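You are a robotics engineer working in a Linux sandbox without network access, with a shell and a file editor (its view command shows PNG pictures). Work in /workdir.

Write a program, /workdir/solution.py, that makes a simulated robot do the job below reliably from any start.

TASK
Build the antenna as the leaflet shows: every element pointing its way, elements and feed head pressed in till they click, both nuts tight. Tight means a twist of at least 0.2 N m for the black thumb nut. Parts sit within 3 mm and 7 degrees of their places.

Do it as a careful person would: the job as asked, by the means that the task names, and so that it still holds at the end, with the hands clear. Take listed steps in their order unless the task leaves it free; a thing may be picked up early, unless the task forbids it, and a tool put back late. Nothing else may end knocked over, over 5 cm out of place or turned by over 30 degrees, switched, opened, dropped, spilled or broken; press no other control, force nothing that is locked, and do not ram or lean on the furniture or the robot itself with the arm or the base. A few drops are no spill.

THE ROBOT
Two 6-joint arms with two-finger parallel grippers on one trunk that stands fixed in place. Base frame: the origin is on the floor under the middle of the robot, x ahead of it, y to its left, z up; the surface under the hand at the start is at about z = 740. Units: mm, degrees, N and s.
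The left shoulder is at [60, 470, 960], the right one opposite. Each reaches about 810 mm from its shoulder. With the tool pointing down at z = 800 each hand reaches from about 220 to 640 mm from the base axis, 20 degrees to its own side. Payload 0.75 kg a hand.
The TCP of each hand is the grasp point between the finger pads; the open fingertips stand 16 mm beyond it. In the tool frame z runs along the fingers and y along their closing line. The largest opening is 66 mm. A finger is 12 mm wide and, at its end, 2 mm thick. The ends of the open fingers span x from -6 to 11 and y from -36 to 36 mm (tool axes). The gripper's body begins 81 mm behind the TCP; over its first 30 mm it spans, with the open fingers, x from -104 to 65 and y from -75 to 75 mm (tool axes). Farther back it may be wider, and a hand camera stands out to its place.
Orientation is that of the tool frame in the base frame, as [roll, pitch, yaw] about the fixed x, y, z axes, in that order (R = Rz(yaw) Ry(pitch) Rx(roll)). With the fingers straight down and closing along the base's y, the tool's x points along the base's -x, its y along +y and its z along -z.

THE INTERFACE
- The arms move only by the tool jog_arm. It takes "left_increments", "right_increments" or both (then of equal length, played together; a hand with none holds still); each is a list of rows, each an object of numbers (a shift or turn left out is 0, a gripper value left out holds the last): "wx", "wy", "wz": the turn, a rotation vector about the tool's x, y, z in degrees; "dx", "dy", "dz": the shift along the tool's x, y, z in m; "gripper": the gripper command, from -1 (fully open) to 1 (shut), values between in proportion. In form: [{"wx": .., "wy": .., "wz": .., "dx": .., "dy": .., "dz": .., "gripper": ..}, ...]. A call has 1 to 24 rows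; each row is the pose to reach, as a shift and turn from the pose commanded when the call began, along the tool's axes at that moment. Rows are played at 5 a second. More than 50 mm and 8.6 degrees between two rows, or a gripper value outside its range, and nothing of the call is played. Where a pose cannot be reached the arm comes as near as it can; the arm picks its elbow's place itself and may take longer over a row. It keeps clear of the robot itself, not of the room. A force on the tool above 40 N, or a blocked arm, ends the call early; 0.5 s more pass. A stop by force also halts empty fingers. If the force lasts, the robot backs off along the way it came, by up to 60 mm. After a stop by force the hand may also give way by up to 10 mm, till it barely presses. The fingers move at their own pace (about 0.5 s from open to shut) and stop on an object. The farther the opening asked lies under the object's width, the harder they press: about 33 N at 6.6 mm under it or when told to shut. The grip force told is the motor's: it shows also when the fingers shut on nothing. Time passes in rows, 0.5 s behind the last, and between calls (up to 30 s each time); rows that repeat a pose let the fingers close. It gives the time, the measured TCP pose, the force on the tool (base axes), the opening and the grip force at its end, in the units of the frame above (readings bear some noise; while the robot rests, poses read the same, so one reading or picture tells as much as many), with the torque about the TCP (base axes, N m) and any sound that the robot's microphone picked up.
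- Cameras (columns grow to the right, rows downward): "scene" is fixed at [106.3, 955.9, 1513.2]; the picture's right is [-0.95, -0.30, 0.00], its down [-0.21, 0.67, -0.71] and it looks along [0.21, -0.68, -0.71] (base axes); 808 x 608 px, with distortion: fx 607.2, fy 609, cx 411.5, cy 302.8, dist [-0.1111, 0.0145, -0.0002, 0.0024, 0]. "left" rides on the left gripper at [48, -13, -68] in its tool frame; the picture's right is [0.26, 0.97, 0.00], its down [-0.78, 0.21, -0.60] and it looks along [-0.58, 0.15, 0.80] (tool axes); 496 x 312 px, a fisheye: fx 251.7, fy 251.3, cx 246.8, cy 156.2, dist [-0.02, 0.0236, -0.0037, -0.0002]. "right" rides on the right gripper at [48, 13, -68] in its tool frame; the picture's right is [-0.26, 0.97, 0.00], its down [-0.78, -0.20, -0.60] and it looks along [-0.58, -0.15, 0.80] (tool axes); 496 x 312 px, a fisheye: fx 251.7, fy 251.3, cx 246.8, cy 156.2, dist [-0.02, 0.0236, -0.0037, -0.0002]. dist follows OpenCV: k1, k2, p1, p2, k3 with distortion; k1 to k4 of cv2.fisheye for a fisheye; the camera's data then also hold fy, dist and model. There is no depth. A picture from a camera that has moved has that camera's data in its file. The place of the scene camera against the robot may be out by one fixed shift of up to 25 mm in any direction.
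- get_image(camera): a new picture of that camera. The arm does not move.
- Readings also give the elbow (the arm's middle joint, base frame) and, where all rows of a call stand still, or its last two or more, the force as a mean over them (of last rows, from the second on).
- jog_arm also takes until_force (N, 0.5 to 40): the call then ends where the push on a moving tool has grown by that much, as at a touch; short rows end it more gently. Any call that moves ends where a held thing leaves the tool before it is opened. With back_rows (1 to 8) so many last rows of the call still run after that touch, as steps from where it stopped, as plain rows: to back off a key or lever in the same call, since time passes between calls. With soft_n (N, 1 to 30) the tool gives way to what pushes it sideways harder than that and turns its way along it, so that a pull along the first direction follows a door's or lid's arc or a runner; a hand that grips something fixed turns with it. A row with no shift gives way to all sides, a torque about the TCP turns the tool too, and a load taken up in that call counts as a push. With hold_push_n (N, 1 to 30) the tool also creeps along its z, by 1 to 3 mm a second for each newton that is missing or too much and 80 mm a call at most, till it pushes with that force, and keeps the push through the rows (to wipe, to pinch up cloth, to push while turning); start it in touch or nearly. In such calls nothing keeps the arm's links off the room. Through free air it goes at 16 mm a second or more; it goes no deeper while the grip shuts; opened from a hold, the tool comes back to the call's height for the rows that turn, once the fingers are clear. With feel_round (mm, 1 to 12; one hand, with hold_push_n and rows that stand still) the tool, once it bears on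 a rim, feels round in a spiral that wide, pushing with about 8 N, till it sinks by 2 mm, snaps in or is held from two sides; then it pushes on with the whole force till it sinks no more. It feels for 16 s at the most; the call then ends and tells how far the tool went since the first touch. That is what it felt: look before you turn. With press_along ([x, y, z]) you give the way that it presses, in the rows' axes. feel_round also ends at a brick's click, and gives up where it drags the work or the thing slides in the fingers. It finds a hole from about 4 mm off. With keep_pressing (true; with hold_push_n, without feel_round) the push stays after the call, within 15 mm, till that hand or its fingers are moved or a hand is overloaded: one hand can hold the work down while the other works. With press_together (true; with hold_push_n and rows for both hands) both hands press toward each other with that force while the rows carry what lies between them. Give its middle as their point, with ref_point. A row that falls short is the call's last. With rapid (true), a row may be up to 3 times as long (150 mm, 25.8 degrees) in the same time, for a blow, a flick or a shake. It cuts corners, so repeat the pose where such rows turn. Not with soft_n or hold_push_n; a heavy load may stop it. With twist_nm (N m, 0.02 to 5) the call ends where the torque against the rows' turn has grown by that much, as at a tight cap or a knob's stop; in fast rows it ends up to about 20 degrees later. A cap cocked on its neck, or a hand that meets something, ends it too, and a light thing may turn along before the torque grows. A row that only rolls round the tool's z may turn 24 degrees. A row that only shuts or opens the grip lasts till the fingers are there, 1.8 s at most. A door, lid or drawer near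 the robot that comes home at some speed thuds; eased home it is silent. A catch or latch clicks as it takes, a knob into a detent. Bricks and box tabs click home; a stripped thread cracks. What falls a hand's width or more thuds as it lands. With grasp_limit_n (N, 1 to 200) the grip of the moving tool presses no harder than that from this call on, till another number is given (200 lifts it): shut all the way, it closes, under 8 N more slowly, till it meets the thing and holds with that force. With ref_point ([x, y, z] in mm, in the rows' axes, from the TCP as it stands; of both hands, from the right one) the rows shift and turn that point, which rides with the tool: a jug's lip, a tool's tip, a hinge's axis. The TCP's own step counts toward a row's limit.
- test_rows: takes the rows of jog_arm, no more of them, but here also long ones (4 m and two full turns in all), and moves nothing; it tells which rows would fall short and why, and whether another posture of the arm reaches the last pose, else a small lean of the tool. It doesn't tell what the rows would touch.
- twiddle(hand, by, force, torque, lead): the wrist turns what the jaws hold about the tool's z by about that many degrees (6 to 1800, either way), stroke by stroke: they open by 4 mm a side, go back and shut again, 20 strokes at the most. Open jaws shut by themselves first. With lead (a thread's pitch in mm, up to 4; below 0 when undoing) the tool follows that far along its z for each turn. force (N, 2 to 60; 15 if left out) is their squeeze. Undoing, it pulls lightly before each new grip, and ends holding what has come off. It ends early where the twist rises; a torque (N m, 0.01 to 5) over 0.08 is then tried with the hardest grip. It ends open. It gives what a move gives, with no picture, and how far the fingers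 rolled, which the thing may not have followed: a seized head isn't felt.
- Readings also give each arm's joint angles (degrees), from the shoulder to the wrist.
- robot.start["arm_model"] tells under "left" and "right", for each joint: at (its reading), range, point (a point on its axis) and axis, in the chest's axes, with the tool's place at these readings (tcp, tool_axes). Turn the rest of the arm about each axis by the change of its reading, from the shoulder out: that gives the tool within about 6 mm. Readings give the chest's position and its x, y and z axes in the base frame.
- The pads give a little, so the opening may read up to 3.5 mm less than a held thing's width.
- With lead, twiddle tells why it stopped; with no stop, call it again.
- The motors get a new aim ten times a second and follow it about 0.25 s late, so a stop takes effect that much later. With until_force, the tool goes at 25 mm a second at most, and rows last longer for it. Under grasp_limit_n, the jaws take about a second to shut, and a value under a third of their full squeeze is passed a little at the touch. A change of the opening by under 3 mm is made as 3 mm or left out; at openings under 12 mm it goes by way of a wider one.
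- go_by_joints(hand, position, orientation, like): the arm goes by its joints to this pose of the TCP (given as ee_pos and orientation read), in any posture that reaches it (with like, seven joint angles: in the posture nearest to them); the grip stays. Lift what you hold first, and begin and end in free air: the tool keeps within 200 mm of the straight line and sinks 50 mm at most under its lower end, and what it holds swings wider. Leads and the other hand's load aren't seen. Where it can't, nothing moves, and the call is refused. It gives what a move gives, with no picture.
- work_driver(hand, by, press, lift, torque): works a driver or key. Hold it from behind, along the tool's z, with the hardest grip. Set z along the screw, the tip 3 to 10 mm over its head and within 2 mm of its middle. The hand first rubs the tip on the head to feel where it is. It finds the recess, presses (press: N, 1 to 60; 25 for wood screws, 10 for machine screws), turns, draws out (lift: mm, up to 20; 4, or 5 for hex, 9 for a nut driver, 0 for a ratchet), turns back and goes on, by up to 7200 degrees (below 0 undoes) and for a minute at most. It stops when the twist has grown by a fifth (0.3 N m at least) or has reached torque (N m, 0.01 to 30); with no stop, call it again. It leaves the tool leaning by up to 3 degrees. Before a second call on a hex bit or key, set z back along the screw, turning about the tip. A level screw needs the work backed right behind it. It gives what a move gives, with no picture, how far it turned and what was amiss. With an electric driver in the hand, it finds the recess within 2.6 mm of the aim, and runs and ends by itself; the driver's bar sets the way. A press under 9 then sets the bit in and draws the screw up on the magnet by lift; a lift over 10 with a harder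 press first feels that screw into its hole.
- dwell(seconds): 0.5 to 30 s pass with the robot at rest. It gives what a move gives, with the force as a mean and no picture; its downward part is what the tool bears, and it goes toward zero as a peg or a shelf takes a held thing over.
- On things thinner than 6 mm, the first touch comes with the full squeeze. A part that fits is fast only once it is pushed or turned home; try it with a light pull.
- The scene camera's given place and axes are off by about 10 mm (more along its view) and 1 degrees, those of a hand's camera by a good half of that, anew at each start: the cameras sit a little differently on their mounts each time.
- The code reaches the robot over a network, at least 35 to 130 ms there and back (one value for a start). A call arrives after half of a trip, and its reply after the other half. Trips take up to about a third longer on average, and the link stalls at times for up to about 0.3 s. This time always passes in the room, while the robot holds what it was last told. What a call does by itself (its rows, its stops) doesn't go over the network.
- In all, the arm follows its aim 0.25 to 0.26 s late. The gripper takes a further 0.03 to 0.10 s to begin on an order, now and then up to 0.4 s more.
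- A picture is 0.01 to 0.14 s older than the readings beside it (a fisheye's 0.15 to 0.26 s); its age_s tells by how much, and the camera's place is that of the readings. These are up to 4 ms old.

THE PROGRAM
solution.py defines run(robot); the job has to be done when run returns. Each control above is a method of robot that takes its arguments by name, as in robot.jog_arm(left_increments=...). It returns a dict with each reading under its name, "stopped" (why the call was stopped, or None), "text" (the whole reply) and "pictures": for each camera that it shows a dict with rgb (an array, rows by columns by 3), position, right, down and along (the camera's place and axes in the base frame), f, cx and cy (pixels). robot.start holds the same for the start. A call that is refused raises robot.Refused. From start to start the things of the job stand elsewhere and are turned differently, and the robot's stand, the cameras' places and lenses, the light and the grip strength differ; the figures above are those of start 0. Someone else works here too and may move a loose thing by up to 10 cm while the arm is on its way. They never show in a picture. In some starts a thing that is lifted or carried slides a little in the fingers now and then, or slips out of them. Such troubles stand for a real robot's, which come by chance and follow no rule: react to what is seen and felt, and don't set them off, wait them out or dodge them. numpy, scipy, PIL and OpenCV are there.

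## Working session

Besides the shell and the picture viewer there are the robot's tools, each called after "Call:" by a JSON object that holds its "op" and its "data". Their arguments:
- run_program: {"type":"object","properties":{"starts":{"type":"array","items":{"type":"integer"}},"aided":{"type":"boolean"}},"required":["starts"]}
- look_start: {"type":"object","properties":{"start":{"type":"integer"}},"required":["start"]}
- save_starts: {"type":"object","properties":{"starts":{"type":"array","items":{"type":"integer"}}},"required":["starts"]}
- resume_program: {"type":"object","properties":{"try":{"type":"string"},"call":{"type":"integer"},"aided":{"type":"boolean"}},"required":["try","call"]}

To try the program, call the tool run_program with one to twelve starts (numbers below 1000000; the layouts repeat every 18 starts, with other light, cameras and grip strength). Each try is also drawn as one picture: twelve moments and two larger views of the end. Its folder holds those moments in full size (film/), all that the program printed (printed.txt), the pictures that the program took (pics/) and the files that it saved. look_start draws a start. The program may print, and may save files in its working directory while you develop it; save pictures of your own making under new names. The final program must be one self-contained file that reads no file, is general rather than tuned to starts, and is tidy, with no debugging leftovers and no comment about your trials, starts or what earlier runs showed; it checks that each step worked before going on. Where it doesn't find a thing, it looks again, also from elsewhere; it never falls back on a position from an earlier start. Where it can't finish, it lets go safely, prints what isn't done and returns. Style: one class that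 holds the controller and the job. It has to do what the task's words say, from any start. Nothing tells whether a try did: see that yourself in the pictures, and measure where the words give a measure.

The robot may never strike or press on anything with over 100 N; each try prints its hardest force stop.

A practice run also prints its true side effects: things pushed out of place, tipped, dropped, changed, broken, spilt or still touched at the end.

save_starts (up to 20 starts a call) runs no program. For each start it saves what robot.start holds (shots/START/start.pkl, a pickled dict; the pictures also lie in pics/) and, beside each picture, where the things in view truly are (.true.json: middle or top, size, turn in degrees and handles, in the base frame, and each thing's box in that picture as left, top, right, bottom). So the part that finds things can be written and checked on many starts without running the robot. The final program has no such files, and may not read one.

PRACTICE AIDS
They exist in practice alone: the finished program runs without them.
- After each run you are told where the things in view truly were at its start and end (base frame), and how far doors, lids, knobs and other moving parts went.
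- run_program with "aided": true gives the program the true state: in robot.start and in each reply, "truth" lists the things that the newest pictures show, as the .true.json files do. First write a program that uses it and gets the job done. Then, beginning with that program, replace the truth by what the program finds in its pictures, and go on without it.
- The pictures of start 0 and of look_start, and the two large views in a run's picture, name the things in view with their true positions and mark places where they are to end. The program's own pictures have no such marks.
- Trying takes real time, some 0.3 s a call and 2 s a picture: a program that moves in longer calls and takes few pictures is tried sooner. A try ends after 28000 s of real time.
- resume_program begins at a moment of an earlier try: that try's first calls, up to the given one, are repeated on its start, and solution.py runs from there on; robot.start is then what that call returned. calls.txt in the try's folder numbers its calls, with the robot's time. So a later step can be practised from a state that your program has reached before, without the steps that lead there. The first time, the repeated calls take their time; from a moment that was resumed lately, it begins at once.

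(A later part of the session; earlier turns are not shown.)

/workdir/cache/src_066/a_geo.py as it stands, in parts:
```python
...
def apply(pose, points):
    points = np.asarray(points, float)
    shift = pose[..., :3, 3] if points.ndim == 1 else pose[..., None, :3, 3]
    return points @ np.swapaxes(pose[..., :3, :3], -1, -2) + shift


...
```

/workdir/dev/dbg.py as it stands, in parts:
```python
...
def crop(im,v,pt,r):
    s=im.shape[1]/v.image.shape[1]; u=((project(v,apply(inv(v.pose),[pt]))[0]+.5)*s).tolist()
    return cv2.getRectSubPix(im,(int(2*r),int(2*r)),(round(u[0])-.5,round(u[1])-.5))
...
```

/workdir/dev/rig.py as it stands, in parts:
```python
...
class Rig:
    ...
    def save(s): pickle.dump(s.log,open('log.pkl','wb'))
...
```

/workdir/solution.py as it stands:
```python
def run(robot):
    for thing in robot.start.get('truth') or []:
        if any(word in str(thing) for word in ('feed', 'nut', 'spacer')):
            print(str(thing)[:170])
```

Call:
{"op": "resume_program", "data": {"try": "066_start242", "call": 1548, "aided": true}}

```text
start 242: the program ran to its end; ended at 2976 s after 0 calls; force stops 0; side effects: none; picture: runs/068_start242/film.png
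truly, at the start (base frame, mm): upper boom middle [300.0, 120.0, 758.0], turned -90.0 degrees; red antenna element middle [431.0, 576.0, 747.0], turned -6.0 degrees; red antenna element middle [586.0, -125.0, 760.0], turned -90.0 degrees; orange antenna element middle [382.0, 127.0, 747.0], turned -88.0 degrees; orange antenna element middle [381.0, -311.0, 747.0], turned -95.0 degrees; yellow antenna element middle [385.0, 245.0, 747.0], turned -124.0 degrees; yellow antenna element middle [521.0, -310.0, 747.0], turned -46.0 degrees; green antenna element middle [570.0, 626.0, 747.0], turned 48.0 degrees; green antenna element middle [609.0, 144.0, 747.0], turned 46.0 degrees; blue antenna element middle [407.0, 436.0, 747.0], turned 57.0 degrees; blue antenna element middle [551.0, 19.0, 752.0], turned 44.0 degrees; purple antenna element middle [608.0, 250.0, 748.0], turned 133.0 degrees; purple antenna element middle [657.0, -263.0, 748.0], turned 52.0 degrees; brass spacer middle [344.0, 342.0, 750.0], turned -19.0 degrees; white spacer middle [446.0, 75.0, 750.0], turned 130.0 degrees; black thumb nut middle [638.0, -72.0, 748.0], turned -29.0 degrees
truly, at the end (base frame, mm): upper boom middle [500.0, 140.0, 840.0], turned -90.0 degrees; red antenna element middle [571.0, 275.0, 812.0], turned -90.0 degrees; red antenna element middle [430.0, 275.0, 852.0], turned 90.0 degrees; orange antenna element middle [442.0, 218.0, 812.0], turned 90.0 degrees; orange antenna element middle [558.0, 218.0, 852.0], turned -90.0 degrees; yellow antenna element middle [548.0, 167.0, 812.0], turned -90.0 degrees; yellow antenna element middle [453.0, 167.0, 852.0], turned 90.0 degrees; green antenna element middle [539.0, 121.0, 852.0], turned -90.0 degrees; green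 antenna element middle [461.0, 121.0, 812.0], turned 90.0 degrees; blue antenna element middle [531.0, 79.0, 812.0], turned -90.0 degrees; blue antenna element middle [469.0, 79.0, 852.0], turned 90.0 degrees; purple antenna element middle [474.0, 39.0, 812.0], turned 90.0 degrees; purple antenna element middle [525.0, 39.0, 852.0], turned -90.0 degrees; brass spacer middle [500.0, 314.0, 820.0], turned -28.0 degrees; white spacer middle [500.0, 2.0, 820.0], turned -142.0 degrees; black thumb nut middle [500.0, 2.0, 858.0], turned 17.0 degrees
{'name': 'brass spacer', 'centre': [500.0, 314.0, 820.0], 'size': [20.0, 19.0, 20.0], 'yaw': -28.0, 'tilt': 0, 'foot_top_z': [810.0, 830.0]}
{'name': 'white spacer', 'centre': [500.0, 2.0, 820.0], 'size': [20.0, 19.0, 20.0], 'yaw': -142.0, 'tilt': 0, 'foot_top_z': [810.0, 830.0]}
{'name': 'black thumb nut', 'centre': [500.0, 2.0, 858.0], 'size': [26.0, 25.0, 17.0], 'yaw': 17.0, 'tilt': 0, 'foot_top_z': [850.0, 867.0]}
```

```bash
cd /workdir; cp solution.py dev/probe_truth.py; cp cache/solution_066.py solution.py
```

```text
(no output)
```

```bash
cd /workdir; cmp solution.py cache/solution_066.py && cmp solution.py runs/066_start242/solution.py && echo "solution.py = tested version"; cat dev/probe_truth.py; cat dev/t11.py; python3 -c "
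from PIL import Image
a=[Image.open(f'runs/{d}/film.png').crop((640,600,1280,1000)) for d in ('067_start194','068_start242')]
m=Image.new('RGB',(1280,400)); m.paste(a[0],(0,0)); m.paste(a[1],(640,0)); m.resize((1920,600),Image.LANCZOS).save('v/ends_067_068.png')"
```

```text
solution.py = tested version
def run(robot):
    for thing in robot.start.get('truth') or []:
        if any(word in str(thing) for word in ('feed', 'nut', 'spacer')):
            print(str(thing)[:170])
from devrun import *
def run(robot):
    c=Antenna.__new__(Antenna); c.robot=robot; c.snapped=False
    c.arms=[Record(name=n,side=s,errors=USUAL_ERRORS,lead=np.zeros(6),load=None) for n,s in(('left',1),('right',-1))]; c.read(robot.start); arm=c.arms[0]
    def tell(tag):
        T=[t for cam in('right','scene') for t in robot.get_image(camera=cam).get('truth',[]) if 'feed head' in str(t)]
        print(tag,arm.pose[:3,3].round(1),round(lean(arm.pose)),c.reply['left_contact_force'],arm.opening,[l for l in c.reply['text'].split('\n') if 'heard' in l],str(T[:1])[:130])
    tell('snap'); g=give(1,arm.joints)[2]
    arm.lead=-np.sign(g)*FRICTION-26*g+2*g/(g@(g*STIFFNESS))/np.radians(1000)
    c.bear(arm,arm.joints,[3]); tell('unload')
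    c.set_fingers(arm,31); tell('open')
    c.line(arm,arm.pose@move(z=-40)); tell('back')
    c.line(arm,move(z=60)@arm.pose)
    c.sweep(arm,[solve_joints(1,move(280,540,1000)@DOWN@inv(TIP))]); tell('parked')
```

View /workdir/v/ends_067_068.png

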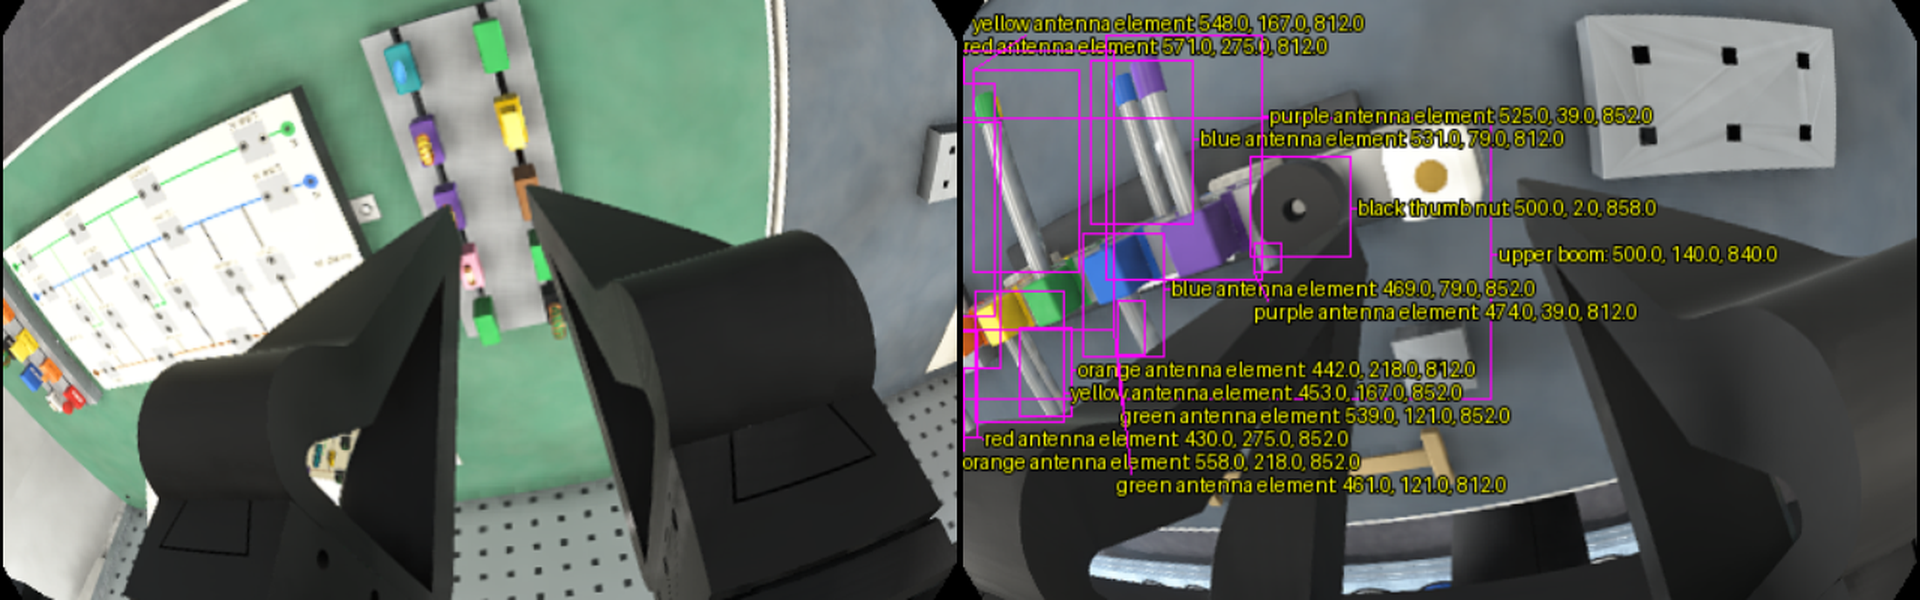

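```bash
cd /workdir; cat > dev/probe_truth.py <<'EOF'
import numpy as np
from scipy.spatial.transform import Rotation


def run(robot):
    reply, seen = robot.start, {}
    hand = min(('left', 'right'), key=lambda name: reply[name + '_ee_pos'][2] - reply[name + '_ee_pos'][0])
    for shift in [(0, 0, 25)] + [(0, -30, 0)] * 6:
        for camera in (hand, 'scene'):
            for thing in robot.get_image(camera=camera).get('truth') or []:
                if thing['name'] in ('feed head', 'black thumb nut', 'brass spacer', 'white spacer'):
                    seen[thing['name'], round(thing['centre'][1])] = thing
        if any(name == 'feed head' for name, _ in seen):
            break
        step = Rotation.from_euler('xyz', reply[hand + '_orientation'], degrees=True).inv().apply(shift) / 1000
        reply = robot.jog_arm(**{hand + '_increments': [dict(zip(('dx', 'dy', 'dz'), map(float, step * share))) for share in (.5, 1, 1)]})
    for thing in seen.values():
        print(hand, {key: thing[key] for key in ('name', 'centre', 'yaw', 'tilt', 'foot_top_z')})
EOF
cp dev/probe_truth.py solution.py; python3 -m py_compile solution.py && echo ok
```

```text
ok
```

Call:
{"op": "resume_program", "data": {"try": "066_start242", "call": 1548, "aided": true}}

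```text
start 242: the program ran to its end; ended at 2986 s after 21 calls; force stops 0; side effects: none; picture: runs/069_start242/film.png
truly, at the start (base frame, mm): upper boom middle [300.0, 120.0, 758.0], turned -90.0 degrees; red antenna element middle [431.0, 576.0, 747.0], turned -6.0 degrees; red antenna element middle [586.0, -125.0, 760.0], turned -90.0 degrees; orange antenna element middle [382.0, 127.0, 747.0], turned -88.0 degrees; orange antenna element middle [381.0, -311.0, 747.0], turned -95.0 degrees; yellow antenna element middle [385.0, 245.0, 747.0], turned -124.0 degrees; yellow antenna element middle [521.0, -310.0, 747.0], turned -46.0 degrees; green antenna element middle [570.0, 626.0, 747.0], turned 48.0 degrees; green antenna element middle [609.0, 144.0, 747.0], turned 46.0 degrees; blue antenna element middle [407.0, 436.0, 747.0], turned 57.0 degrees; blue antenna element middle [551.0, 19.0, 752.0], turned 44.0 degrees; purple antenna element middle [608.0, 250.0, 748.0], turned 133.0 degrees; purple antenna element middle [657.0, -263.0, 748.0], turned 52.0 degrees; brass spacer middle [344.0, 342.0, 750.0], turned -19.0 degrees; white spacer middle [446.0, 75.0, 750.0], turned 130.0 degrees; black thumb nut middle [638.0, -72.0, 748.0], turned -29.0 degrees
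truly, at the end (base frame, mm): upper boom middle [500.0, 140.0, 840.0], turned -90.0 degrees; red antenna element middle [571.0, 275.0, 812.0], turned -90.0 degrees; red antenna element middle [430.0, 275.0, 852.0], turned 90.0 degrees; orange antenna element middle [442.0, 218.0, 812.0], turned 90.0 degrees; orange antenna element middle [558.0, 218.0, 852.0], turned -90.0 degrees; yellow antenna element middle [548.0, 167.0, 812.0], turned -90.0 degrees; yellow antenna element middle [453.0, 167.0, 852.0], turned 90.0 degrees; green antenna element middle [539.0, 121.0, 852.0], turned -90.0 degrees; green antenna element middle [461.0, 121.0, 812.0], turned 90.0 degrees; blue antenna element middle [531.0, 79.0, 812.0], turned -90.0 degrees; blue antenna element middle [469.0, 79.0, 852.0], turned 90.0 degrees; purple antenna element middle [474.0, 39.0, 812.0], turned 90.0 degrees; purple antenna element middle [525.0, 39.0, 852.0], turned -90.0 degrees; brass spacer middle [500.0, 314.0, 820.0], turned -28.0 degrees; white spacer middle [500.0, 2.0, 820.0], turned -142.0 degrees; black thumb nut middle [500.0, 2.0, 858.0], turned 17.0 degrees
right {'name': 'brass spacer', 'centre': [500.0, 314.0, 820.0], 'yaw': -28.0, 'tilt': 0, 'foot_top_z': [810.0, 830.0]}
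right {'name': 'white spacer', 'centre': [500.0, 2.0, 820.0], 'yaw': -142.0, 'tilt': 0, 'foot_top_z': [810.0, 830.0]}
right {'name': 'black thumb nut', 'centre': [500.0, 2.0, 858.0], 'yaw': 17.0, 'tilt': 0, 'foot_top_z': [850.0, 867.0]}
```

```bash
cd /workdir; cp cache/solution_066.py solution.py
```

```text
(no output)
```

```bash
cd /workdir; cat > dev/probe_truth.py <<'EOF'
import numpy as np
from scipy.spatial.transform import Rotation


def run(robot):
    reply, seen = robot.start, {}

    def look(*cameras):
        for camera in cameras:
            answer = robot.get_image(camera=camera)
            for thing in answer.get('truth') or []:
                seen[thing['name'], round(thing['centre'][1] / 10), round(thing['centre'][2] / 20)] = thing
        return answer

    def shift(hand, by):
        step = Rotation.from_euler('xyz', reply[hand + '_orientation'], degrees=True).inv().apply(by) / 1000
        return robot.jog_arm(**{hand + '_increments': [dict(zip(('dx', 'dy', 'dz'), map(float, step * share))) for share in np.linspace(0, 1, 9)[1:]]})

    eye = np.array(look('scene')['pictures']['scene']['position'])
    stud = np.array(next(t for t in seen.values() if t['name'] == 'upper boom')['centre']) + (0, 165, 0)
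    for hand in ('left', 'right'):
        if reply[hand + '_ee_pos'][2] < 970:
            reply = shift(hand, (-10, 0, 1000 - reply[hand + '_ee_pos'][2]))
    if reply['right_ee_pos'][1] > -300:
        reply = shift('right', (-100, -300, 0))
    for share, yaw in ((.35, 180), (.45, 180), (.35, -110), (.55, 180), (.45, -110), (.3, 140)):
        try:
            robot.go_by_joints(hand='left', position=(stud + share * (eye - stud) - (0, 0, 110)).tolist(), orientation=[180, 0, yaw])
        except robot.Refused as trouble:
            print(str(trouble)[:80])
        look('right', 'scene')
        if any(key[0] == 'feed head' for key in seen):
            break
    for thing in seen.values():
        if thing['name'] in ('feed head', 'black thumb nut', 'brass spacer', 'white spacer'):
            print(share, [thing[key] for key in ('name', 'centre', 'yaw', 'tilt', 'foot_top_z')])
EOF
cp dev/probe_truth.py solution.py; python3 -m py_compile solution.py && echo ok
```

```text
ok
```

Call:
{"op": "resume_program", "data": {"try": "066_start242", "call": 1548, "aided": true}}

```text
start 242: the program ran to its end; ended at 2991 s after 21 calls; force stops 0; side effects: none; picture: runs/070_start242/film.png
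truly, at the start (base frame, mm): upper boom middle [300.0, 120.0, 758.0], turned -90.0 degrees; red antenna element middle [431.0, 576.0, 747.0], turned -6.0 degrees; red antenna element middle [586.0, -125.0, 760.0], turned -90.0 degrees; orange antenna element middle [382.0, 127.0, 747.0], turned -88.0 degrees; orange antenna element middle [381.0, -311.0, 747.0], turned -95.0 degrees; yellow antenna element middle [385.0, 245.0, 747.0], turned -124.0 degrees; yellow antenna element middle [521.0, -310.0, 747.0], turned -46.0 degrees; green antenna element middle [570.0, 626.0, 747.0], turned 48.0 degrees; green antenna element middle [609.0, 144.0, 747.0], turned 46.0 degrees; blue antenna element middle [407.0, 436.0, 747.0], turned 57.0 degrees; blue antenna element middle [551.0, 19.0, 752.0], turned 44.0 degrees; purple antenna element middle [608.0, 250.0, 748.0], turned 133.0 degrees; purple antenna element middle [657.0, -263.0, 748.0], turned 52.0 degrees; brass spacer middle [344.0, 342.0, 750.0], turned -19.0 degrees; white spacer middle [446.0, 75.0, 750.0], turned 130.0 degrees; black thumb nut middle [638.0, -72.0, 748.0], turned -29.0 degrees
truly, at the end (base frame, mm): upper boom middle [500.0, 140.0, 840.0], turned -90.0 degrees; red antenna element middle [571.0, 275.0, 812.0], turned -90.0 degrees; red antenna element middle [430.0, 275.0, 852.0], turned 90.0 degrees; orange antenna element middle [442.0, 218.0, 812.0], turned 90.0 degrees; orange antenna element middle [558.0, 218.0, 852.0], turned -90.0 degrees; yellow antenna element middle [548.0, 167.0, 812.0], turned -90.0 degrees; yellow antenna element middle [453.0, 167.0, 852.0], turned 90.0 degrees; green antenna element middle [539.0, 121.0, 852.0], turned -90.0 degrees; green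 antenna element middle [461.0, 121.0, 812.0], turned 90.0 degrees; blue antenna element middle [531.0, 79.0, 812.0], turned -90.0 degrees; blue antenna element middle [469.0, 79.0, 852.0], turned 90.0 degrees; purple antenna element middle [474.0, 39.0, 812.0], turned 90.0 degrees; purple antenna element middle [525.0, 39.0, 852.0], turned -90.0 degrees; brass spacer middle [500.0, 314.0, 820.0], turned -28.0 degrees; white spacer middle [500.0, 2.0, 820.0], turned -142.0 degrees; black thumb nut middle [500.0, 2.0, 858.0], turned 17.0 degrees
0.3 ['brass spacer', [500.0, 314.0, 820.0], -28.0, 0, [810.0, 830.0]]
0.3 ['white spacer', [500.0, 2.0, 820.0], -142.0, 0, [810.0, 830.0]]
0.3 ['black thumb nut', [500.0, 2.0, 858.0], 17.0, 0, [850.0, 867.0]]
```

Call:
{"op": "resume_program", "data": {"try": "066_start194", "call": 1310, "aided": true}}

```text
start 194: the program ran to its end; ended at 2604 s after 5 calls; force stops 0; side effects: none; picture: runs/071_start194/film.png
truly, at the start (base frame, mm): upper boom middle [228.0, 311.0, 758.0], turned -90.0 degrees; red antenna element middle [552.0, 791.0, 747.0], turned 124.0 degrees; red antenna element middle [536.0, 25.0, 760.0], turned -90.0 degrees; orange antenna element middle [584.0, 561.0, 747.0], turned -58.0 degrees; orange antenna element middle [338.0, -182.0, 747.0], turned -168.0 degrees; yellow antenna element middle [436.0, 774.0, 747.0], turned 64.0 degrees; yellow antenna element middle [682.0, -77.0, 747.0], turned 39.0 degrees; green antenna element middle [576.0, 452.0, 747.0], turned 173.0 degrees; green antenna element middle [571.0, 119.0, 747.0], turned 68.0 degrees; blue antenna element middle [403.0, 384.0, 747.0], turned 83.0 degrees; blue antenna element middle [327.0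, 232.0, 747.0], turned 73.0 degrees; purple antenna element middle [555.0, 363.0, 748.0], turned -156.0 degrees; purple antenna element middle [360.0, 67.0, 748.0], turned -96.0 degrees; brass spacer middle [349.0, 303.0, 750.0], turned -48.0 degrees; white spacer middle [296.0, 409.0, 750.0], turned -94.0 degrees; black thumb nut middle [588.0, -116.0, 748.0], turned -86.0 degrees
truly, at the end (base frame, mm): upper boom middle [450.0, 290.0, 840.0], turned -90.0 degrees; red antenna element middle [380.0, 425.0, 852.0], turned 90.0 degrees; orange antenna element middle [508.0, 368.0, 852.0], turned -90.0 degrees; orange antenna element middle [392.0, 368.0, 812.0], turned 90.0 degrees; yellow antenna element middle [403.0, 317.0, 852.0], turned 90.0 degrees; yellow antenna element middle [497.0, 317.0, 812.0], turned -90.0 degrees; green antenna element middle [489.0, 271.0, 852.0], turned -90.0 degrees; green antenna element middle [411.0, 271.0, 812.0], turned 90.0 degrees; blue antenna element middle [482.0, 229.0, 812.0], turned -90.0 degrees; blue antenna element middle [419.0, 229.0, 852.0], turned 90.0 degrees; purple antenna element middle [425.0, 189.0, 812.0], turned 90.0 degrees; purple antenna element middle [476.0, 189.0, 852.0], turned -90.0 degrees; white spacer middle [450.0, 152.0, 820.0], turned -89.0 degrees; black thumb nut middle [450.0, 152.0, 858.0], turned -86.0 degrees; feed head middle [451.0, 113.0, 856.0], turned 90.0 degrees; spacer board middle [255.0, 600.0, 750.0], turned -90.0 degrees
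0.35 ['brass spacer', [451.0, 464.0, 820.0], 48.0, 0, [810.0, 830.0]]
0.35 ['white spacer', [450.0, 152.0, 820.0], -89.0, 0, [810.0, 830.0]]
0.35 ['black thumb nut', [450.0, 152.0, 858.0], -86.0, 0, [850.0, 867.0]]
0.35 ['feed head', [451.0, 113.0, 856.0], 90.0, 2, [837.0, 875.0]]
```

```bash
cd /workdir; cp cache/solution_066.py solution.py
```

```text
(no output)
```

```bash
cd /workdir; python3 -c "
from PIL import Image
Image.open('runs/070_start242/film.png').crop((0,400,1280,1000)).save('v/end_070.png')"
```

```text
(no output)
```

View /workdir/v/end_070.png

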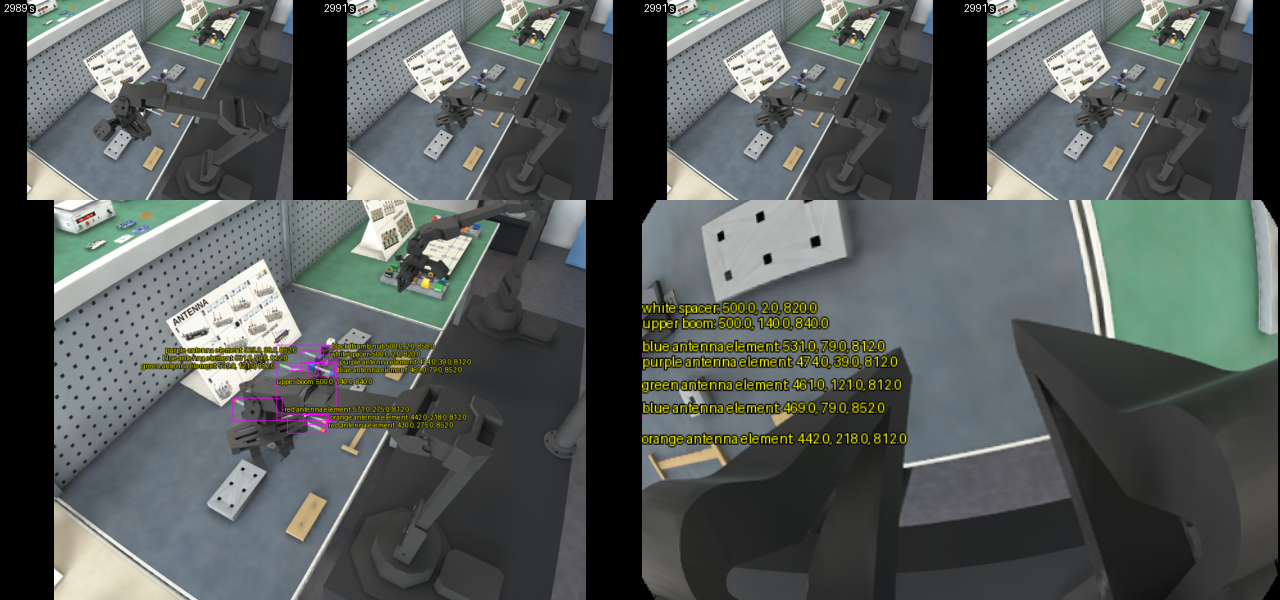

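```bash
cd /workdir; cmp solution.py cache/solution_066.py && echo intact
sed -i "s/look('right', 'scene')/look('left', 'right', 'scene')/; s/for share, yaw in .*/for share, yaw in ((.35, -110), (.45, -110), (.3, -90), (.35, 180), (.45, 180), (.55, 180), (.55, -120), (.25, -100)):/" dev/probe_truth.py
cp dev/probe_truth.py solution.py; python3 -m py_compile solution.py && echo ok
```

```text
intact
ok
```

Call:
{"op": "resume_program", "data": {"try": "066_start242", "call": 1548, "aided": true}}

```text
start 242: the program ran to its end; ended at 2982 s after 7 calls; force stops 0; side effects: none; picture: runs/072_start242/film.png
truly, at the start (base frame, mm): upper boom middle [300.0, 120.0, 758.0], turned -90.0 degrees; red antenna element middle [431.0, 576.0, 747.0], turned -6.0 degrees; red antenna element middle [586.0, -125.0, 760.0], turned -90.0 degrees; orange antenna element middle [382.0, 127.0, 747.0], turned -88.0 degrees; orange antenna element middle [381.0, -311.0, 747.0], turned -95.0 degrees; yellow antenna element middle [385.0, 245.0, 747.0], turned -124.0 degrees; yellow antenna element middle [521.0, -310.0, 747.0], turned -46.0 degrees; green antenna element middle [570.0, 626.0, 747.0], turned 48.0 degrees; green antenna element middle [609.0, 144.0, 747.0], turned 46.0 degrees; blue antenna element middle [407.0, 436.0, 747.0], turned 57.0 degrees; blue antenna element middle [551.0, 19.0, 752.0], turned 44.0 degrees; purple antenna element middle [608.0, 250.0, 748.0], turned 133.0 degrees; purple antenna element middle [657.0, -263.0, 748.0], turned 52.0 degrees; brass spacer middle [344.0, 342.0, 750.0], turned -19.0 degrees; white spacer middle [446.0, 75.0, 750.0], turned 130.0 degrees; black thumb nut middle [638.0,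 -72.0, 748.0], turned -29.0 degrees
truly, at the end (base frame, mm): upper boom middle [500.0, 140.0, 840.0], turned -90.0 degrees; red antenna element middle [571.0, 275.0, 812.0], turned -90.0 degrees; red antenna element middle [430.0, 275.0, 852.0], turned 90.0 degrees; orange antenna element middle [442.0, 218.0, 812.0], turned 90.0 degrees; orange antenna element middle [558.0, 218.0, 852.0], turned -90.0 degrees; green antenna element middle [539.0, 121.0, 852.0], turned -90.0 degrees; green antenna element middle [461.0, 121.0, 812.0], turned 90.0 degrees; blue antenna element middle [531.0, 79.0, 812.0], turned -90.0 degrees; blue antenna element middle [469.0, 79.0, 852.0], turned 90.0 degrees; purple antenna element middle [474.0, 39.0, 812.0], turned 90.0 degrees; purple antenna element middle [525.0, 39.0, 852.0], turned -90.0 degrees; brass spacer middle [500.0, 314.0, 820.0], turned -28.0 degrees; white spacer middle [500.0, 2.0, 820.0], turned -142.0 degrees; black thumb nut middle [500.0, 2.0, 858.0], turned 17.0 degrees; black thumb nut middle [500.0, 314.0, 858.0], turned 39.0 degrees; feed head middle [500.0, -37.0, 856.0], turned -90.0 degrees
0.35 ['brass spacer', [500.0, 314.0, 820.0], -28.0, 0, [810.0, 830.0]]
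0.35 ['white spacer', [500.0, 2.0, 820.0], -142.0, 0, [810.0, 830.0]]
0.35 ['black thumb nut', [500.0, 2.0, 858.0], 17.0, 0, [850.0, 867.0]]
0.35 ['black thumb nut', [500.0, 314.0, 858.0], 39.0, 0, [850.0, 867.0]]
0.35 ['feed head', [500.0, -37.0, 856.0], -90.0, 1, [837.0, 874.0]]
```

```bash
cd /workdir; cp cache/solution_066.py solution.py
```

```text
(no output)
```

```bash
cd /workdir; cp dev/probe_truth.py solution.py
```

```text
(no output)
```

Call:
{"op": "resume_program", "data": {"try": "066_start193", "call": 1389, "aided": true}}

```text
start 193: the program ran to its end; ended at 2675 s after 5 calls; force stops 1, the hardest at 40 N; side effects: none; picture: runs/073_start193/film.png
truly, at the start (base frame, mm): upper boom middle [319.0, 347.0, 758.0], turned -91.0 degrees; red antenna element middle [544.0, 471.0, 747.0], turned -68.0 degrees; red antenna element middle [623.0, 73.0, 760.0], turned -102.0 degrees; orange antenna element middle [596.0, 644.0, 747.0], turned 82.0 degrees; orange antenna element middle [624.0, -89.0, 747.0], turned 175.0 degrees; yellow antenna element middle [414.0, 420.0, 747.0], turned -109.0 degrees; yellow antenna element middle [579.0, -20.0, 761.0], turned -102.0 degrees; green antenna element middle [283.0, 778.0, 747.0], turned 105.0 degrees; green antenna element middle [600.0, 211.0, 747.0], turned 160.0 degrees; blue antenna element middle [402.0, 543.0, 747.0], turned 33.0 degrees; blue antenna element middle [575.0, 319.0, 747.0], turned 86.0 degrees; purple antenna element middle [378.0, 776.0, 748.0], turned -37.0 degrees; purple antenna element middle [567.0, 157.0, 748.0], turned 178.0 degrees; brass spacer middle [400.0, 630.0, 750.0], turned 104.0 degrees; white spacer middle [244.0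, 356.0, 750.0], turned -178.0 degrees; black thumb nut middle [339.0, 96.0, 749.0], turned -150.0 degrees
truly, at the end (base frame, mm): upper boom middle [500.0, 340.0, 840.0], turned -90.0 degrees; red antenna element middle [571.0, 475.0, 812.0], turned -90.0 degrees; red antenna element middle [429.0, 475.0, 852.0], turned 90.0 degrees; orange antenna element middle [442.0, 418.0, 812.0], turned 90.0 degrees; orange antenna element middle [558.0, 419.0, 852.0], turned -89.0 degrees; yellow antenna element middle [548.0, 367.0, 812.0], turned -90.0 degrees; yellow antenna element middle [452.0, 368.0, 852.0], turned 90.0 degrees; green antenna element middle [461.0, 321.0, 812.0], turned 90.0 degrees; blue antenna element middle [468.0, 279.0, 852.0], turned 91.0 degrees; blue antenna element middle [532.0, 279.0, 812.0], turned -90.0 degrees; purple antenna element middle [474.0, 239.0, 812.0], turned 90.0 degrees; brass spacer middle [500.0, 514.0, 820.0], turned 64.0 degrees; spacer board middle [305.0, 650.0, 750.0], turned -90.0 degrees; element holder middle [495.0, 675.0, 751.0], turned -90.0 degrees; boom rest middle [319.0, 347.0, 744.0], turned -91.0 degrees
0.35 ['brass spacer', [500.0, 514.0, 820.0], 64.0, 0, [810.0, 830.0]]
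0.35 ['white spacer', [499.0, 202.0, 820.0], -115.0, 0, [810.0, 830.0]]
0.35 ['black thumb nut', [500.0, 202.0, 858.0], 91.0, 0, [850.0, 867.0]]
0.35 ['black thumb nut', [500.0, 514.0, 858.0], 134.0, 0, [850.0, 867.0]]
0.35 ['feed head', [500.0, 163.0, 856.0], 90.0, 1, [837.0, 874.0]]
```

Call:
{"op": "resume_program", "data": {"try": "066_start192", "call": 1431, "aided": true}}

```text
start 192: the program ran to its end; ended at 2710 s after 5 calls; force stops 0; side effects: none; picture: runs/074_start192/film.png
truly, at the start (base frame, mm): upper boom middle [252.0, 279.0, 758.0], turned -90.0 degrees; red antenna element middle [558.0, 624.0, 747.0], turned 41.0 degrees; red antenna element middle [427.0, 275.0, 750.0], turned -67.0 degrees; orange antenna element middle [455.0, 791.0, 747.0], turned 60.0 degrees; orange antenna element middle [490.0, 86.0, 761.0], turned 92.0 degrees; yellow antenna element middle [407.0, 521.0, 747.0], turned -178.0 degrees; yellow antenna element middle [407.0, 178.0, 752.0], turned 122.0 degrees; green antenna element middle [541.0, 366.0, 747.0], turned -12.0 degrees; green antenna element middle [289.0, -130.0, 747.0], turned 71.0 degrees; blue antenna element middle [546.0, 469.0, 747.0], turned -34.0 degrees; blue antenna element middle [577.0, 178.0, 747.0], turned -95.0 degrees; purple antenna element middle [334.0, 630.0, 748.0], turned -61.0 degrees; purple antenna element middle [330.0, 6.0, 748.0], turned 68.0 degrees; brass spacer middle [288.0, 713.0, 750.0], turned 58.0 degrees; white spacer middle [211.0, 415.0, 750.0], turned 100.0 degrees; black thumb nut middle [656.0, -87.0, 748.0], turned -142.0 degrees
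truly, at the end (base frame, mm): upper boom middle [450.0, 290.0, 840.0], turned -90.0 degrees; red antenna element middle [520.0, 425.0, 812.0], turned -90.0 degrees; red antenna element middle [380.0, 425.0, 852.0], turned 90.0 degrees; orange antenna element middle [508.0, 368.0, 852.0], turned -90.0 degrees; orange antenna element middle [392.0, 368.0, 812.0], turned 90.0 degrees; yellow antenna element middle [403.0, 317.0, 852.0], turned 90.0 degrees; yellow antenna element middle [498.0, 317.0, 812.0], turned -90.0 degrees; green antenna element middle [411.0, 271.0, 812.0], turned 90.0 degrees; green antenna element middle [489.0, 271.0, 852.0], turned -89.0 degrees; blue antenna element middle [419.0, 229.0, 852.0], turned 90.0 degrees; blue antenna element middle [482.0, 229.0, 812.0], turned -90.0 degrees; purple antenna element middle [425.0, 189.0, 812.0], turned 90.0 degrees; purple antenna element middle [476.0, 188.0, 852.0], turned -90.0 degrees; white spacer middle [450.0, 152.0, 820.0], turned -5.0 degrees; black thumb nut middle [450.0, 152.0, 858.0], turned 33.0 degrees; feed head middle [450.0, 113.0, 856.0], turned -90.0 degrees
0.35 ['brass spacer', [450.0, 464.0, 820.0], -18.0, 0, [810.0, 830.0]]
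0.35 ['white spacer', [450.0, 152.0, 820.0], -5.0, 0, [810.0, 830.0]]
0.35 ['black thumb nut', [450.0, 464.0, 858.0], 90.0, 0, [850.0, 867.0]]
0.35 ['black thumb nut', [450.0, 152.0, 858.0], 33.0, 0, [850.0, 867.0]]
0.35 ['feed head', [450.0, 113.0, 856.0], -90.0, 1, [837.0, 874.0]]
```

```bash
cd /workdir; cp cache/solution_066.py solution.py
```

```text
(no output)
```

```bash
cd /workdir; cmp solution.py cache/solution_066.py && echo intact; cp dev/probe_truth.py solution.py
```

```text
intact
```

Call:
{"op": "resume_program", "data": {"try": "066_start190", "call": 1338, "aided": true}}

```text
start 190: the program ran to its end; ended at 2706 s after 5 calls; force stops 0; side effects: none; picture: runs/075_start190/film.png
truly, at the start (base frame, mm): upper boom middle [271.0, 294.0, 756.0], turned 99.0 degrees; red antenna element middle [475.0, 816.0, 747.0], turned -171.0 degrees; red antenna element middle [570.0, 157.0, 747.0], turned 90.0 degrees; orange antenna element middle [695.0, 755.0, 747.0], turned 79.0 degrees; orange antenna element middle [613.0, 322.0, 747.0], turned 173.0 degrees; yellow antenna element middle [488.0, 559.0, 747.0], turned 7.0 degrees; yellow antenna element middle [610.0, 4.0, 747.0], turned 4.0 degrees; green antenna element middle [408.0, 432.0, 747.0], turned -54.0 degrees; green antenna element middle [402.0, -124.0, 747.0], turned -142.0 degrees; blue antenna element middle [610.0, 587.0, 747.0], turned -157.0 degrees; blue antenna element middle [291.0, -98.0, 747.0], turned -169.0 degrees; purple antenna element middle [617.0, 464.0, 748.0], turned -36.0 degrees; purple antenna element middle [406.0, 118.0, 748.0], turned 4.0 degrees; brass spacer middle [375.0, 693.0, 750.0], turned -179.0 degrees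; white spacer middle [344.0, 332.0, 750.0], turned 74.0 degrees; black thumb nut middle [446.0, 317.0, 748.0], turned 15.0 degrees
truly, at the end (base frame, mm): upper boom middle [500.0, 340.0, 840.0], turned -90.0 degrees; red antenna element middle [430.0, 474.0, 852.0], turned 91.0 degrees; red antenna element middle [571.0, 475.0, 812.0], turned -90.0 degrees; orange antenna element middle [558.0, 419.0, 852.0], turned -90.0 degrees; orange antenna element middle [442.0, 417.0, 812.0], turned 91.0 degrees; yellow antenna element middle [453.0, 367.0, 852.0], turned 90.0 degrees; green antenna element middle [461.0, 321.0, 812.0], turned 89.0 degrees; green antenna element middle [539.0, 322.0, 852.0], turned -89.0 degrees; brass spacer middle [500.0, 514.0, 820.0], turned 106.0 degrees; black thumb nut middle [500.0, 202.0, 858.0], turned -91.0 degrees; black thumb nut middle [500.0, 514.0, 858.0], turned 138.0 degrees; feed head middle [500.0, 163.0, 856.0], turned 0.0 degrees; spacer board middle [305.0, 650.0, 750.0], turned -90.0 degrees; element holder middle [495.0, 675.0, 751.0], turned -90.0 degrees
0.35 ['brass spacer', [500.0, 514.0, 820.0], 106.0, 0, [810.0, 830.0]]
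0.35 ['white spacer', [500.0, 202.0, 820.0], 75.0, 0, [810.0, 830.0]]
0.35 ['black thumb nut', [500.0, 202.0, 858.0], -91.0, 0, [850.0, 867.0]]
0.35 ['black thumb nut', [500.0, 514.0, 858.0], 138.0, 0, [850.0, 867.0]]
0.35 ['feed head', [500.0, 163.0, 856.0], 0.0, 0, [837.0, 874.0]]
```

Call:
{"op": "resume_program", "data": {"try": "066_start189", "call": 1268, "aided": true}}

```text
start 189: the program ran to its end; ended at 2482 s after 5 calls; force stops 0; side effects: none; picture: runs/076_start189/film.png
truly, at the start (base frame, mm): upper boom middle [264.0, 294.0, 758.0], turned -92.0 degrees; red antenna element middle [586.0, 722.0, 747.0], turned 48.0 degrees; red antenna element middle [559.0, 15.0, 760.0], turned -91.0 degrees; orange antenna element middle [421.0, 796.0, 747.0], turned -166.0 degrees; orange antenna element middle [390.0, 18.0, 761.0], turned 89.0 degrees; yellow antenna element middle [364.0, 474.0, 747.0], turned -153.0 degrees; yellow antenna element middle [565.0, -103.0, 747.0], turned 86.0 degrees; green antenna element middle [541.0, 478.0, 747.0], turned 141.0 degrees; green antenna element middle [542.0, 103.0, 747.0], turned 141.0 degrees; blue antenna element middle [559.0, 269.0, 747.0], turned -154.0 degrees; blue antenna element middle [401.0, 258.0, 751.0], turned -142.0 degrees; purple antenna element middle [324.0, 718.0, 748.0], turned 96.0 degrees; purple antenna element middle [384.0, -118.0, 748.0], turned -78.0 degrees; brass spacer middle [314.0, 572.0, 750.0], turned 146.0 degrees; white spacer middle [361.0, 332.0, 750.0], turned 177.0 degrees; black thumb nut middle [258.0, -48.0, 756.0], turned -177.0 degrees
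truly, at the end (base frame, mm): upper boom middle [450.0, 290.0, 840.0], turned -90.0 degrees; red antenna element middle [521.0, 425.0, 812.0], turned -90.0 degrees; red antenna element middle [380.0, 425.0, 852.0], turned 90.0 degrees; orange antenna element middle [392.0, 368.0, 812.0], turned 90.0 degrees; orange antenna element middle [508.0, 368.0, 852.0], turned -90.0 degrees; yellow antenna element middle [403.0, 317.0, 852.0], turned 90.0 degrees; green antenna element middle [411.0, 271.0, 812.0], turned 89.0 degrees; brass spacer middle [450.0, 464.0, 820.0], turned 147.0 degrees; black thumb nut middle [450.0, 152.0, 858.0], turned -115.0 degrees; black thumb nut middle [450.0, 464.0, 858.0], turned 141.0 degrees; feed head middle [450.0, 113.0, 856.0], turned 180.0 degrees; spacer board middle [255.0, 600.0, 750.0], turned -90.0 degrees; element holder middle [445.0, 625.0, 751.0], turned -90.0 degrees; boom rest middle [264.0, 294.0, 744.0], turned -92.0 degrees
0.35 ['brass spacer', [450.0, 464.0, 820.0], 147.0, 0, [810.0, 830.0]]
0.35 ['white spacer', [450.0, 152.0, 820.0], 174.0, 0, [810.0, 830.0]]
0.35 ['black thumb nut', [450.0, 152.0, 858.0], -115.0, 0, [850.0, 867.0]]
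0.35 ['black thumb nut', [450.0, 464.0, 858.0], 141.0, 0, [850.0, 867.0]]
0.35 ['feed head', [450.0, 113.0, 856.0], 180.0, 1, [837.0, 874.0]]
```

Call:
{"op": "resume_program", "data": {"try": "066_start186", "call": 1390, "aided": true}}

```text
start 186: the program ran to its end; ended at 2903 s after 5 calls; force stops 1, the hardest at 40 N; side effects: none; picture: runs/077_start186/film.png
truly, at the start (base frame, mm): upper boom middle [239.0, 223.0, 758.0], turned -86.0 degrees; red antenna element middle [363.0, 594.0, 747.0], turned 86.0 degrees; red antenna element middle [622.0, -69.0, 760.0], turned -90.0 degrees; orange antenna element middle [397.0, 205.0, 747.0], turned 92.0 degrees; orange antenna element middle [581.0, 185.0, 747.0], turned -59.0 degrees; yellow antenna element middle [562.0, 372.0, 747.0], turned 40.0 degrees; yellow antenna element middle [341.0, -144.0, 751.0], turned -78.0 degrees; green antenna element middle [335.0, 233.0, 747.0], turned -111.0 degrees; green antenna element middle [407.0, 81.0, 752.0], turned 133.0 degrees; blue antenna element middle [593.0, 492.0, 747.0], turned -95.0 degrees; blue antenna element middle [482.0, 101.0, 752.0], turned 0.0 degrees; purple antenna element middle [276.0, 620.0, 748.0], turned 97.0 degrees; purple antenna element middle [590.0, 30.0, 748.0], turned -113.0 degrees; brass spacer middle [324.0, 381.0, 750.0], turned 89.0 degrees; white spacer middle [306.0, 446.0, 750.0], turned 37.0 degrees; black thumb nut middle [423.0, -97.0, 748.0], turned -23.0 degrees
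truly, at the end (base frame, mm): upper boom middle [450.0, 190.0, 840.0], turned -90.0 degrees; red antenna element middle [520.0, 325.0, 812.0], turned -90.0 degrees; red antenna element middle [380.0, 326.0, 852.0], turned 89.0 degrees; orange antenna element middle [392.0, 268.0, 812.0], turned 90.0 degrees; orange antenna element middle [508.0, 268.0, 852.0], turned -90.0 degrees; yellow antenna element middle [498.0, 217.0, 812.0], turned -90.0 degrees; yellow antenna element middle [402.0, 218.0, 852.0], turned 90.0 degrees; green antenna element middle [489.0, 171.0, 852.0], turned -91.0 degrees; green antenna element middle [411.0, 171.0, 812.0], turned 90.0 degrees; blue antenna element middle [418.0, 129.0, 852.0], turned 90.0 degrees; blue antenna element middle [482.0, 129.0, 812.0], turned -90.0 degrees; purple antenna element middle [425.0, 89.0, 812.0], turned 90.0 degrees; spacer board middle [255.0, 500.0, 750.0], turned -90.0 degrees; element holder middle [445.0, 525.0, 751.0], turned -90.0 degrees; boom rest middle [239.0, 223.0, 744.0], turned -86.0 degrees
0.35 ['brass spacer', [450.0, 364.0, 820.0], 91.0, 0, [810.0, 830.0]]
0.35 ['white spacer', [450.0, 52.0, 820.0], 53.0, 0, [810.0, 830.0]]
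0.35 ['black thumb nut', [450.0, 364.0, 858.0], 122.0, 0, [850.0, 867.0]]
0.35 ['black thumb nut', [450.0, 52.0, 858.0], -62.0, 0, [850.0, 867.0]]
0.35 ['feed head', [449.0, 14.0, 857.0], -180.0, 3, [837.0, 876.0]]
```

```bash
cd /workdir; cp cache/solution_066.py solution.py
```

```text
(no output)
```

```bash
cd /workdir; cat runs/066_start186/pics/1458_left.json; echo; grep -n "^STANDOFF\|STANDOFF *=\|STANDOFF,.*=\|^TIP\|^CAM\|^MOUNT" src/*.py | head; sed -n 1,98p src/h_ctl.py; tail -62 runs/066_start186/calls.txt | awk '{printf "%s:%s:%s ", $1,$2,substr($4,1,3)}'
```

```text
{"position": [403.8, 27.7, 1008.6], "right": [0.2145, -0.9515, 0.2204], "down": [-0.9718, -0.2305, -0.0487], "along": [0.0972, -0.2038, -0.9742], "f": 251.7, "cx": 246.8, "cy": 156.2, "fy": 251.3, "dist": [-0.02, 0.0236, -0.0037, -0.0002], "model": "fisheye", "age_s": 0.25}
src/e_kin.py:5:TIP = move(3.8, 0, 15.6)                    # the grip frame, midway between the fingertips, in the tool frame
src/g_plan.py:5:STANDOFF, HOVER = 40., 4.5

class Antenna:
    """The controller and the job. A step that goes wrong raises RuntimeError, and the job takes it up again."""

    def __init__(self, robot):
        self.robot = robot
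        self.arms = [Record(name=name, side=side, errors=USUAL_ERRORS, sightings=[], lead=np.zeros(6), masks={},
                            gain=None, load=None, parked=False) for name, side in (('left', 1), ('right', -1))]
        self.things, self.tried, self.snapped, self.dice = [], None, False, np.random.default_rng(0)
        self.add('robot', robot_base(), 'black', np.eye(4))
        self.boom = self.add('lower boom', lower_boom(), 'many')
        for colour in COLOURS:
            self.add_parts('element', colour, element(colour), 2)
        self.add_parts('spacer', 'brass', spacer('brass'))
        self.add_parts('spacer', 'white', spacer('white'))
        self.add_parts('upper boom', 'many', upper_boom())
        self.add_parts('nut', 'black', thumb_nut(), 2)
        self.add_parts('feed head', 'white', feed_head())
        self.steps = self.leaflet_steps()
        self.read(robot.start)
        for arm in self.arms:
            picture = robot.start['pictures'][arm.name]
            arm.mount = inv(arm.tool @ TIP) @ frame(picture['position'], picture['along'], picture['right'])

    def add(self, kind, shape, paint, pose=None, loose=False, **more):
        self.things.append(Record(number=len(self.things), name=kind if paint == 'many' else f'{paint} {kind}', kind=kind,
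                                  shape=shape, paint=paint, pose=pose, loose=loose, **more))
        return self.things[-1]

    def add_parts(self, kind, paint, shape, count=1):
        same, alike, resting = attitudes(kind, shape)
        for _ in range(count):
            self.add(kind, shape, paint, loose=True, same=same, alike=alike, resting=resting, grasps=make_grasps(kind, shape),
                     last_seen=None, vain_searches=0, plainness=0.)

    def other(self, arm):
        return self.arms[arm is self.arms[0]]

    def holder(self, thing):
        return next((arm for arm in self.arms if arm.load is thing), None)

    # ------------------------------------------------------------ moving

    def read(self, reply):
        self.reply = reply
        self.snapped |= bool(re.search('heard.*(snap|click)', reply['text']))
        for arm in self.arms:
            arm.tool = move(*reply[arm.name + '_ee_pos'])
            arm.tool[:3, :3] = Rotation.from_euler('xyz', reply[arm.name + '_orientation'], degrees=True).as_matrix()
            arm.opening = reply[arm.name + '_gripper_width']
            self.take_readings(arm, solve_joints(arm.side, arm.tool))
        return reply

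    @staticmethod
    def take_readings(arm, readings):
        arm.readings = readings
        arm.joints = readings + joint_errors(arm.side, readings, arm.errors)
        arm.pose = links(arm.side, arm.joints)[-1] @ TIP
        if arm.load:
            arm.load.pose = arm.pose @ inv(arm.grasp['pose'])

    def jog(self, arm, steps, opening=None, **options):
        """Plays steps (mm and degrees) from the commanded pose of the tool."""
        rows = [dict(zip(('dx', 'dy', 'dz', 'wx', 'wy', 'wz'), (step * [.001, .001, .001, 1, 1, 1]).tolist()))
                for step in np.asarray(steps, float)]
        if opening is not None:
            rows = [dict(row, gripper=float(np.clip(1 - 2 * opening / OPEN, -1, 1))) for row in rows]
        try:
            return self.read(self.robot.jog_arm(**{arm.name + '_increments': rows}, **options))
        except self.robot.Refused as refusal:
            raise RuntimeError(f'a move of the {arm.name} arm was refused: {refusal}') from refusal

    def follow(self, arm, path, opening=None, extra=0., **until):
        """Leads the joints through true angles, one set a row, aiming each ahead by as much as friction holds it back.
        until: what is to end the move early. Tells whether that came about."""
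        reached, lead, aims = arm.readings, np.clip(arm.lead, -FRICTION, FRICTION), [arm.readings + arm.lead]
        for target in path - joint_errors(arm.side, path, arm.errors):
            moving = abs(target - reached) > .02
            lead, reached = np.where(moving, np.sign(target - reached) * FRICTION, lead), np.where(moving, target, reached)
            aims.append(reached + lead * (1 + extra))
        poses = links(arm.side, aims - SAG)[-1]
        far, turned = gap(poses[:-1], poses[1:])
        counts = np.maximum(far / 44, turned / 7.8).astype(int) + 1
        aims = np.vstack([aims[0], *[np.linspace(a, b, n + 1)[1:] for a, b, n in zip(aims, aims[1:], counts)], aims[-1]])
        poses = links(arm.side, aims - SAG)[-1]
        for first in range(0, len(poses) - 1, 24):
            last = min(first + 24, len(poses) - 1)
            stopped = self.jog(arm, to_step(inv(poses[first]) @ poses[first + 1:last + 1]), opening, **until)['stopped']
            far, turned = gap(arm.tool, poses[last])
            pressing = not stopped and norm(self.reply[arm.name + '_contact_force']) > 18
            if stopped or not until and (far > (40 if pressing else 55) or turned > 9):
                arm.lead = aims[last] - arm.readings if pressing else SAG
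                if until:
                    return True
                raise RuntimeError(f'the {arm.name} arm was stopped: {stopped or "it fell short"}')
        arm.lead = lead
        return False

1329:2785.6:jog 1330:2786.7:jog 1331:2787.7:jog 1332:2788.7:jog 1333:2791.4:jog 1334:2793.5:jog 1335:2795.1:jog 1336:2796.1:jog 1337:2797.5:jog 1338:2799.2:jog 1339:2800.3:dwe 1340:2800.4:get 1341:2805.1:jog 1342:2806.2:dwe 1343:2806.3:get 1344:2808.9:jog 1345:2810.0:dwe 1346:2810.1:get 1347:2811.6:jog 1348:2813.2:jog 1349:2814.2:jog 1350:2815.7:jog 1351:2817.7:jog 1352:2824.5:jog 1353:2829.1:jog 1354:2830.2:dwe 1355:2830.3:get 1356:2831.8:jog 1357:2832.8:jog 1358:2833.9:jog 1359:2834.9:jog 1360:2835.9:jog 1361:2837.0:dwe 1362:2837.2:get 1363:2838.4:jog 1364:2839.4:jog 1365:2840.6:jog 1366:2841.6:jog 1367:2858.9:jog 1368:2861.2:jog 1369:2863.0:jog 1370:2864.0:jog 1371:2865.4:jog 1372:2867.1:jog 1373:2868.5:jog 1374:2869.5:jog 1375:2870.5:jog 1376:2871.6:jog 1377:2873.0:jog 1378:2874.8:jog 1379:2876.5:jog 1380:2878.3:jog 1381:2883.8:jog 1382:2885.5:jog 1383:2887.4:jog 1384:2888.4:jog 1385:2889.6:jog 1386:2891.2:jog 1387:2892.4:dwe 1388:2892.5:get 1389:2898.1:jog 1390:2900.3:jog 
```

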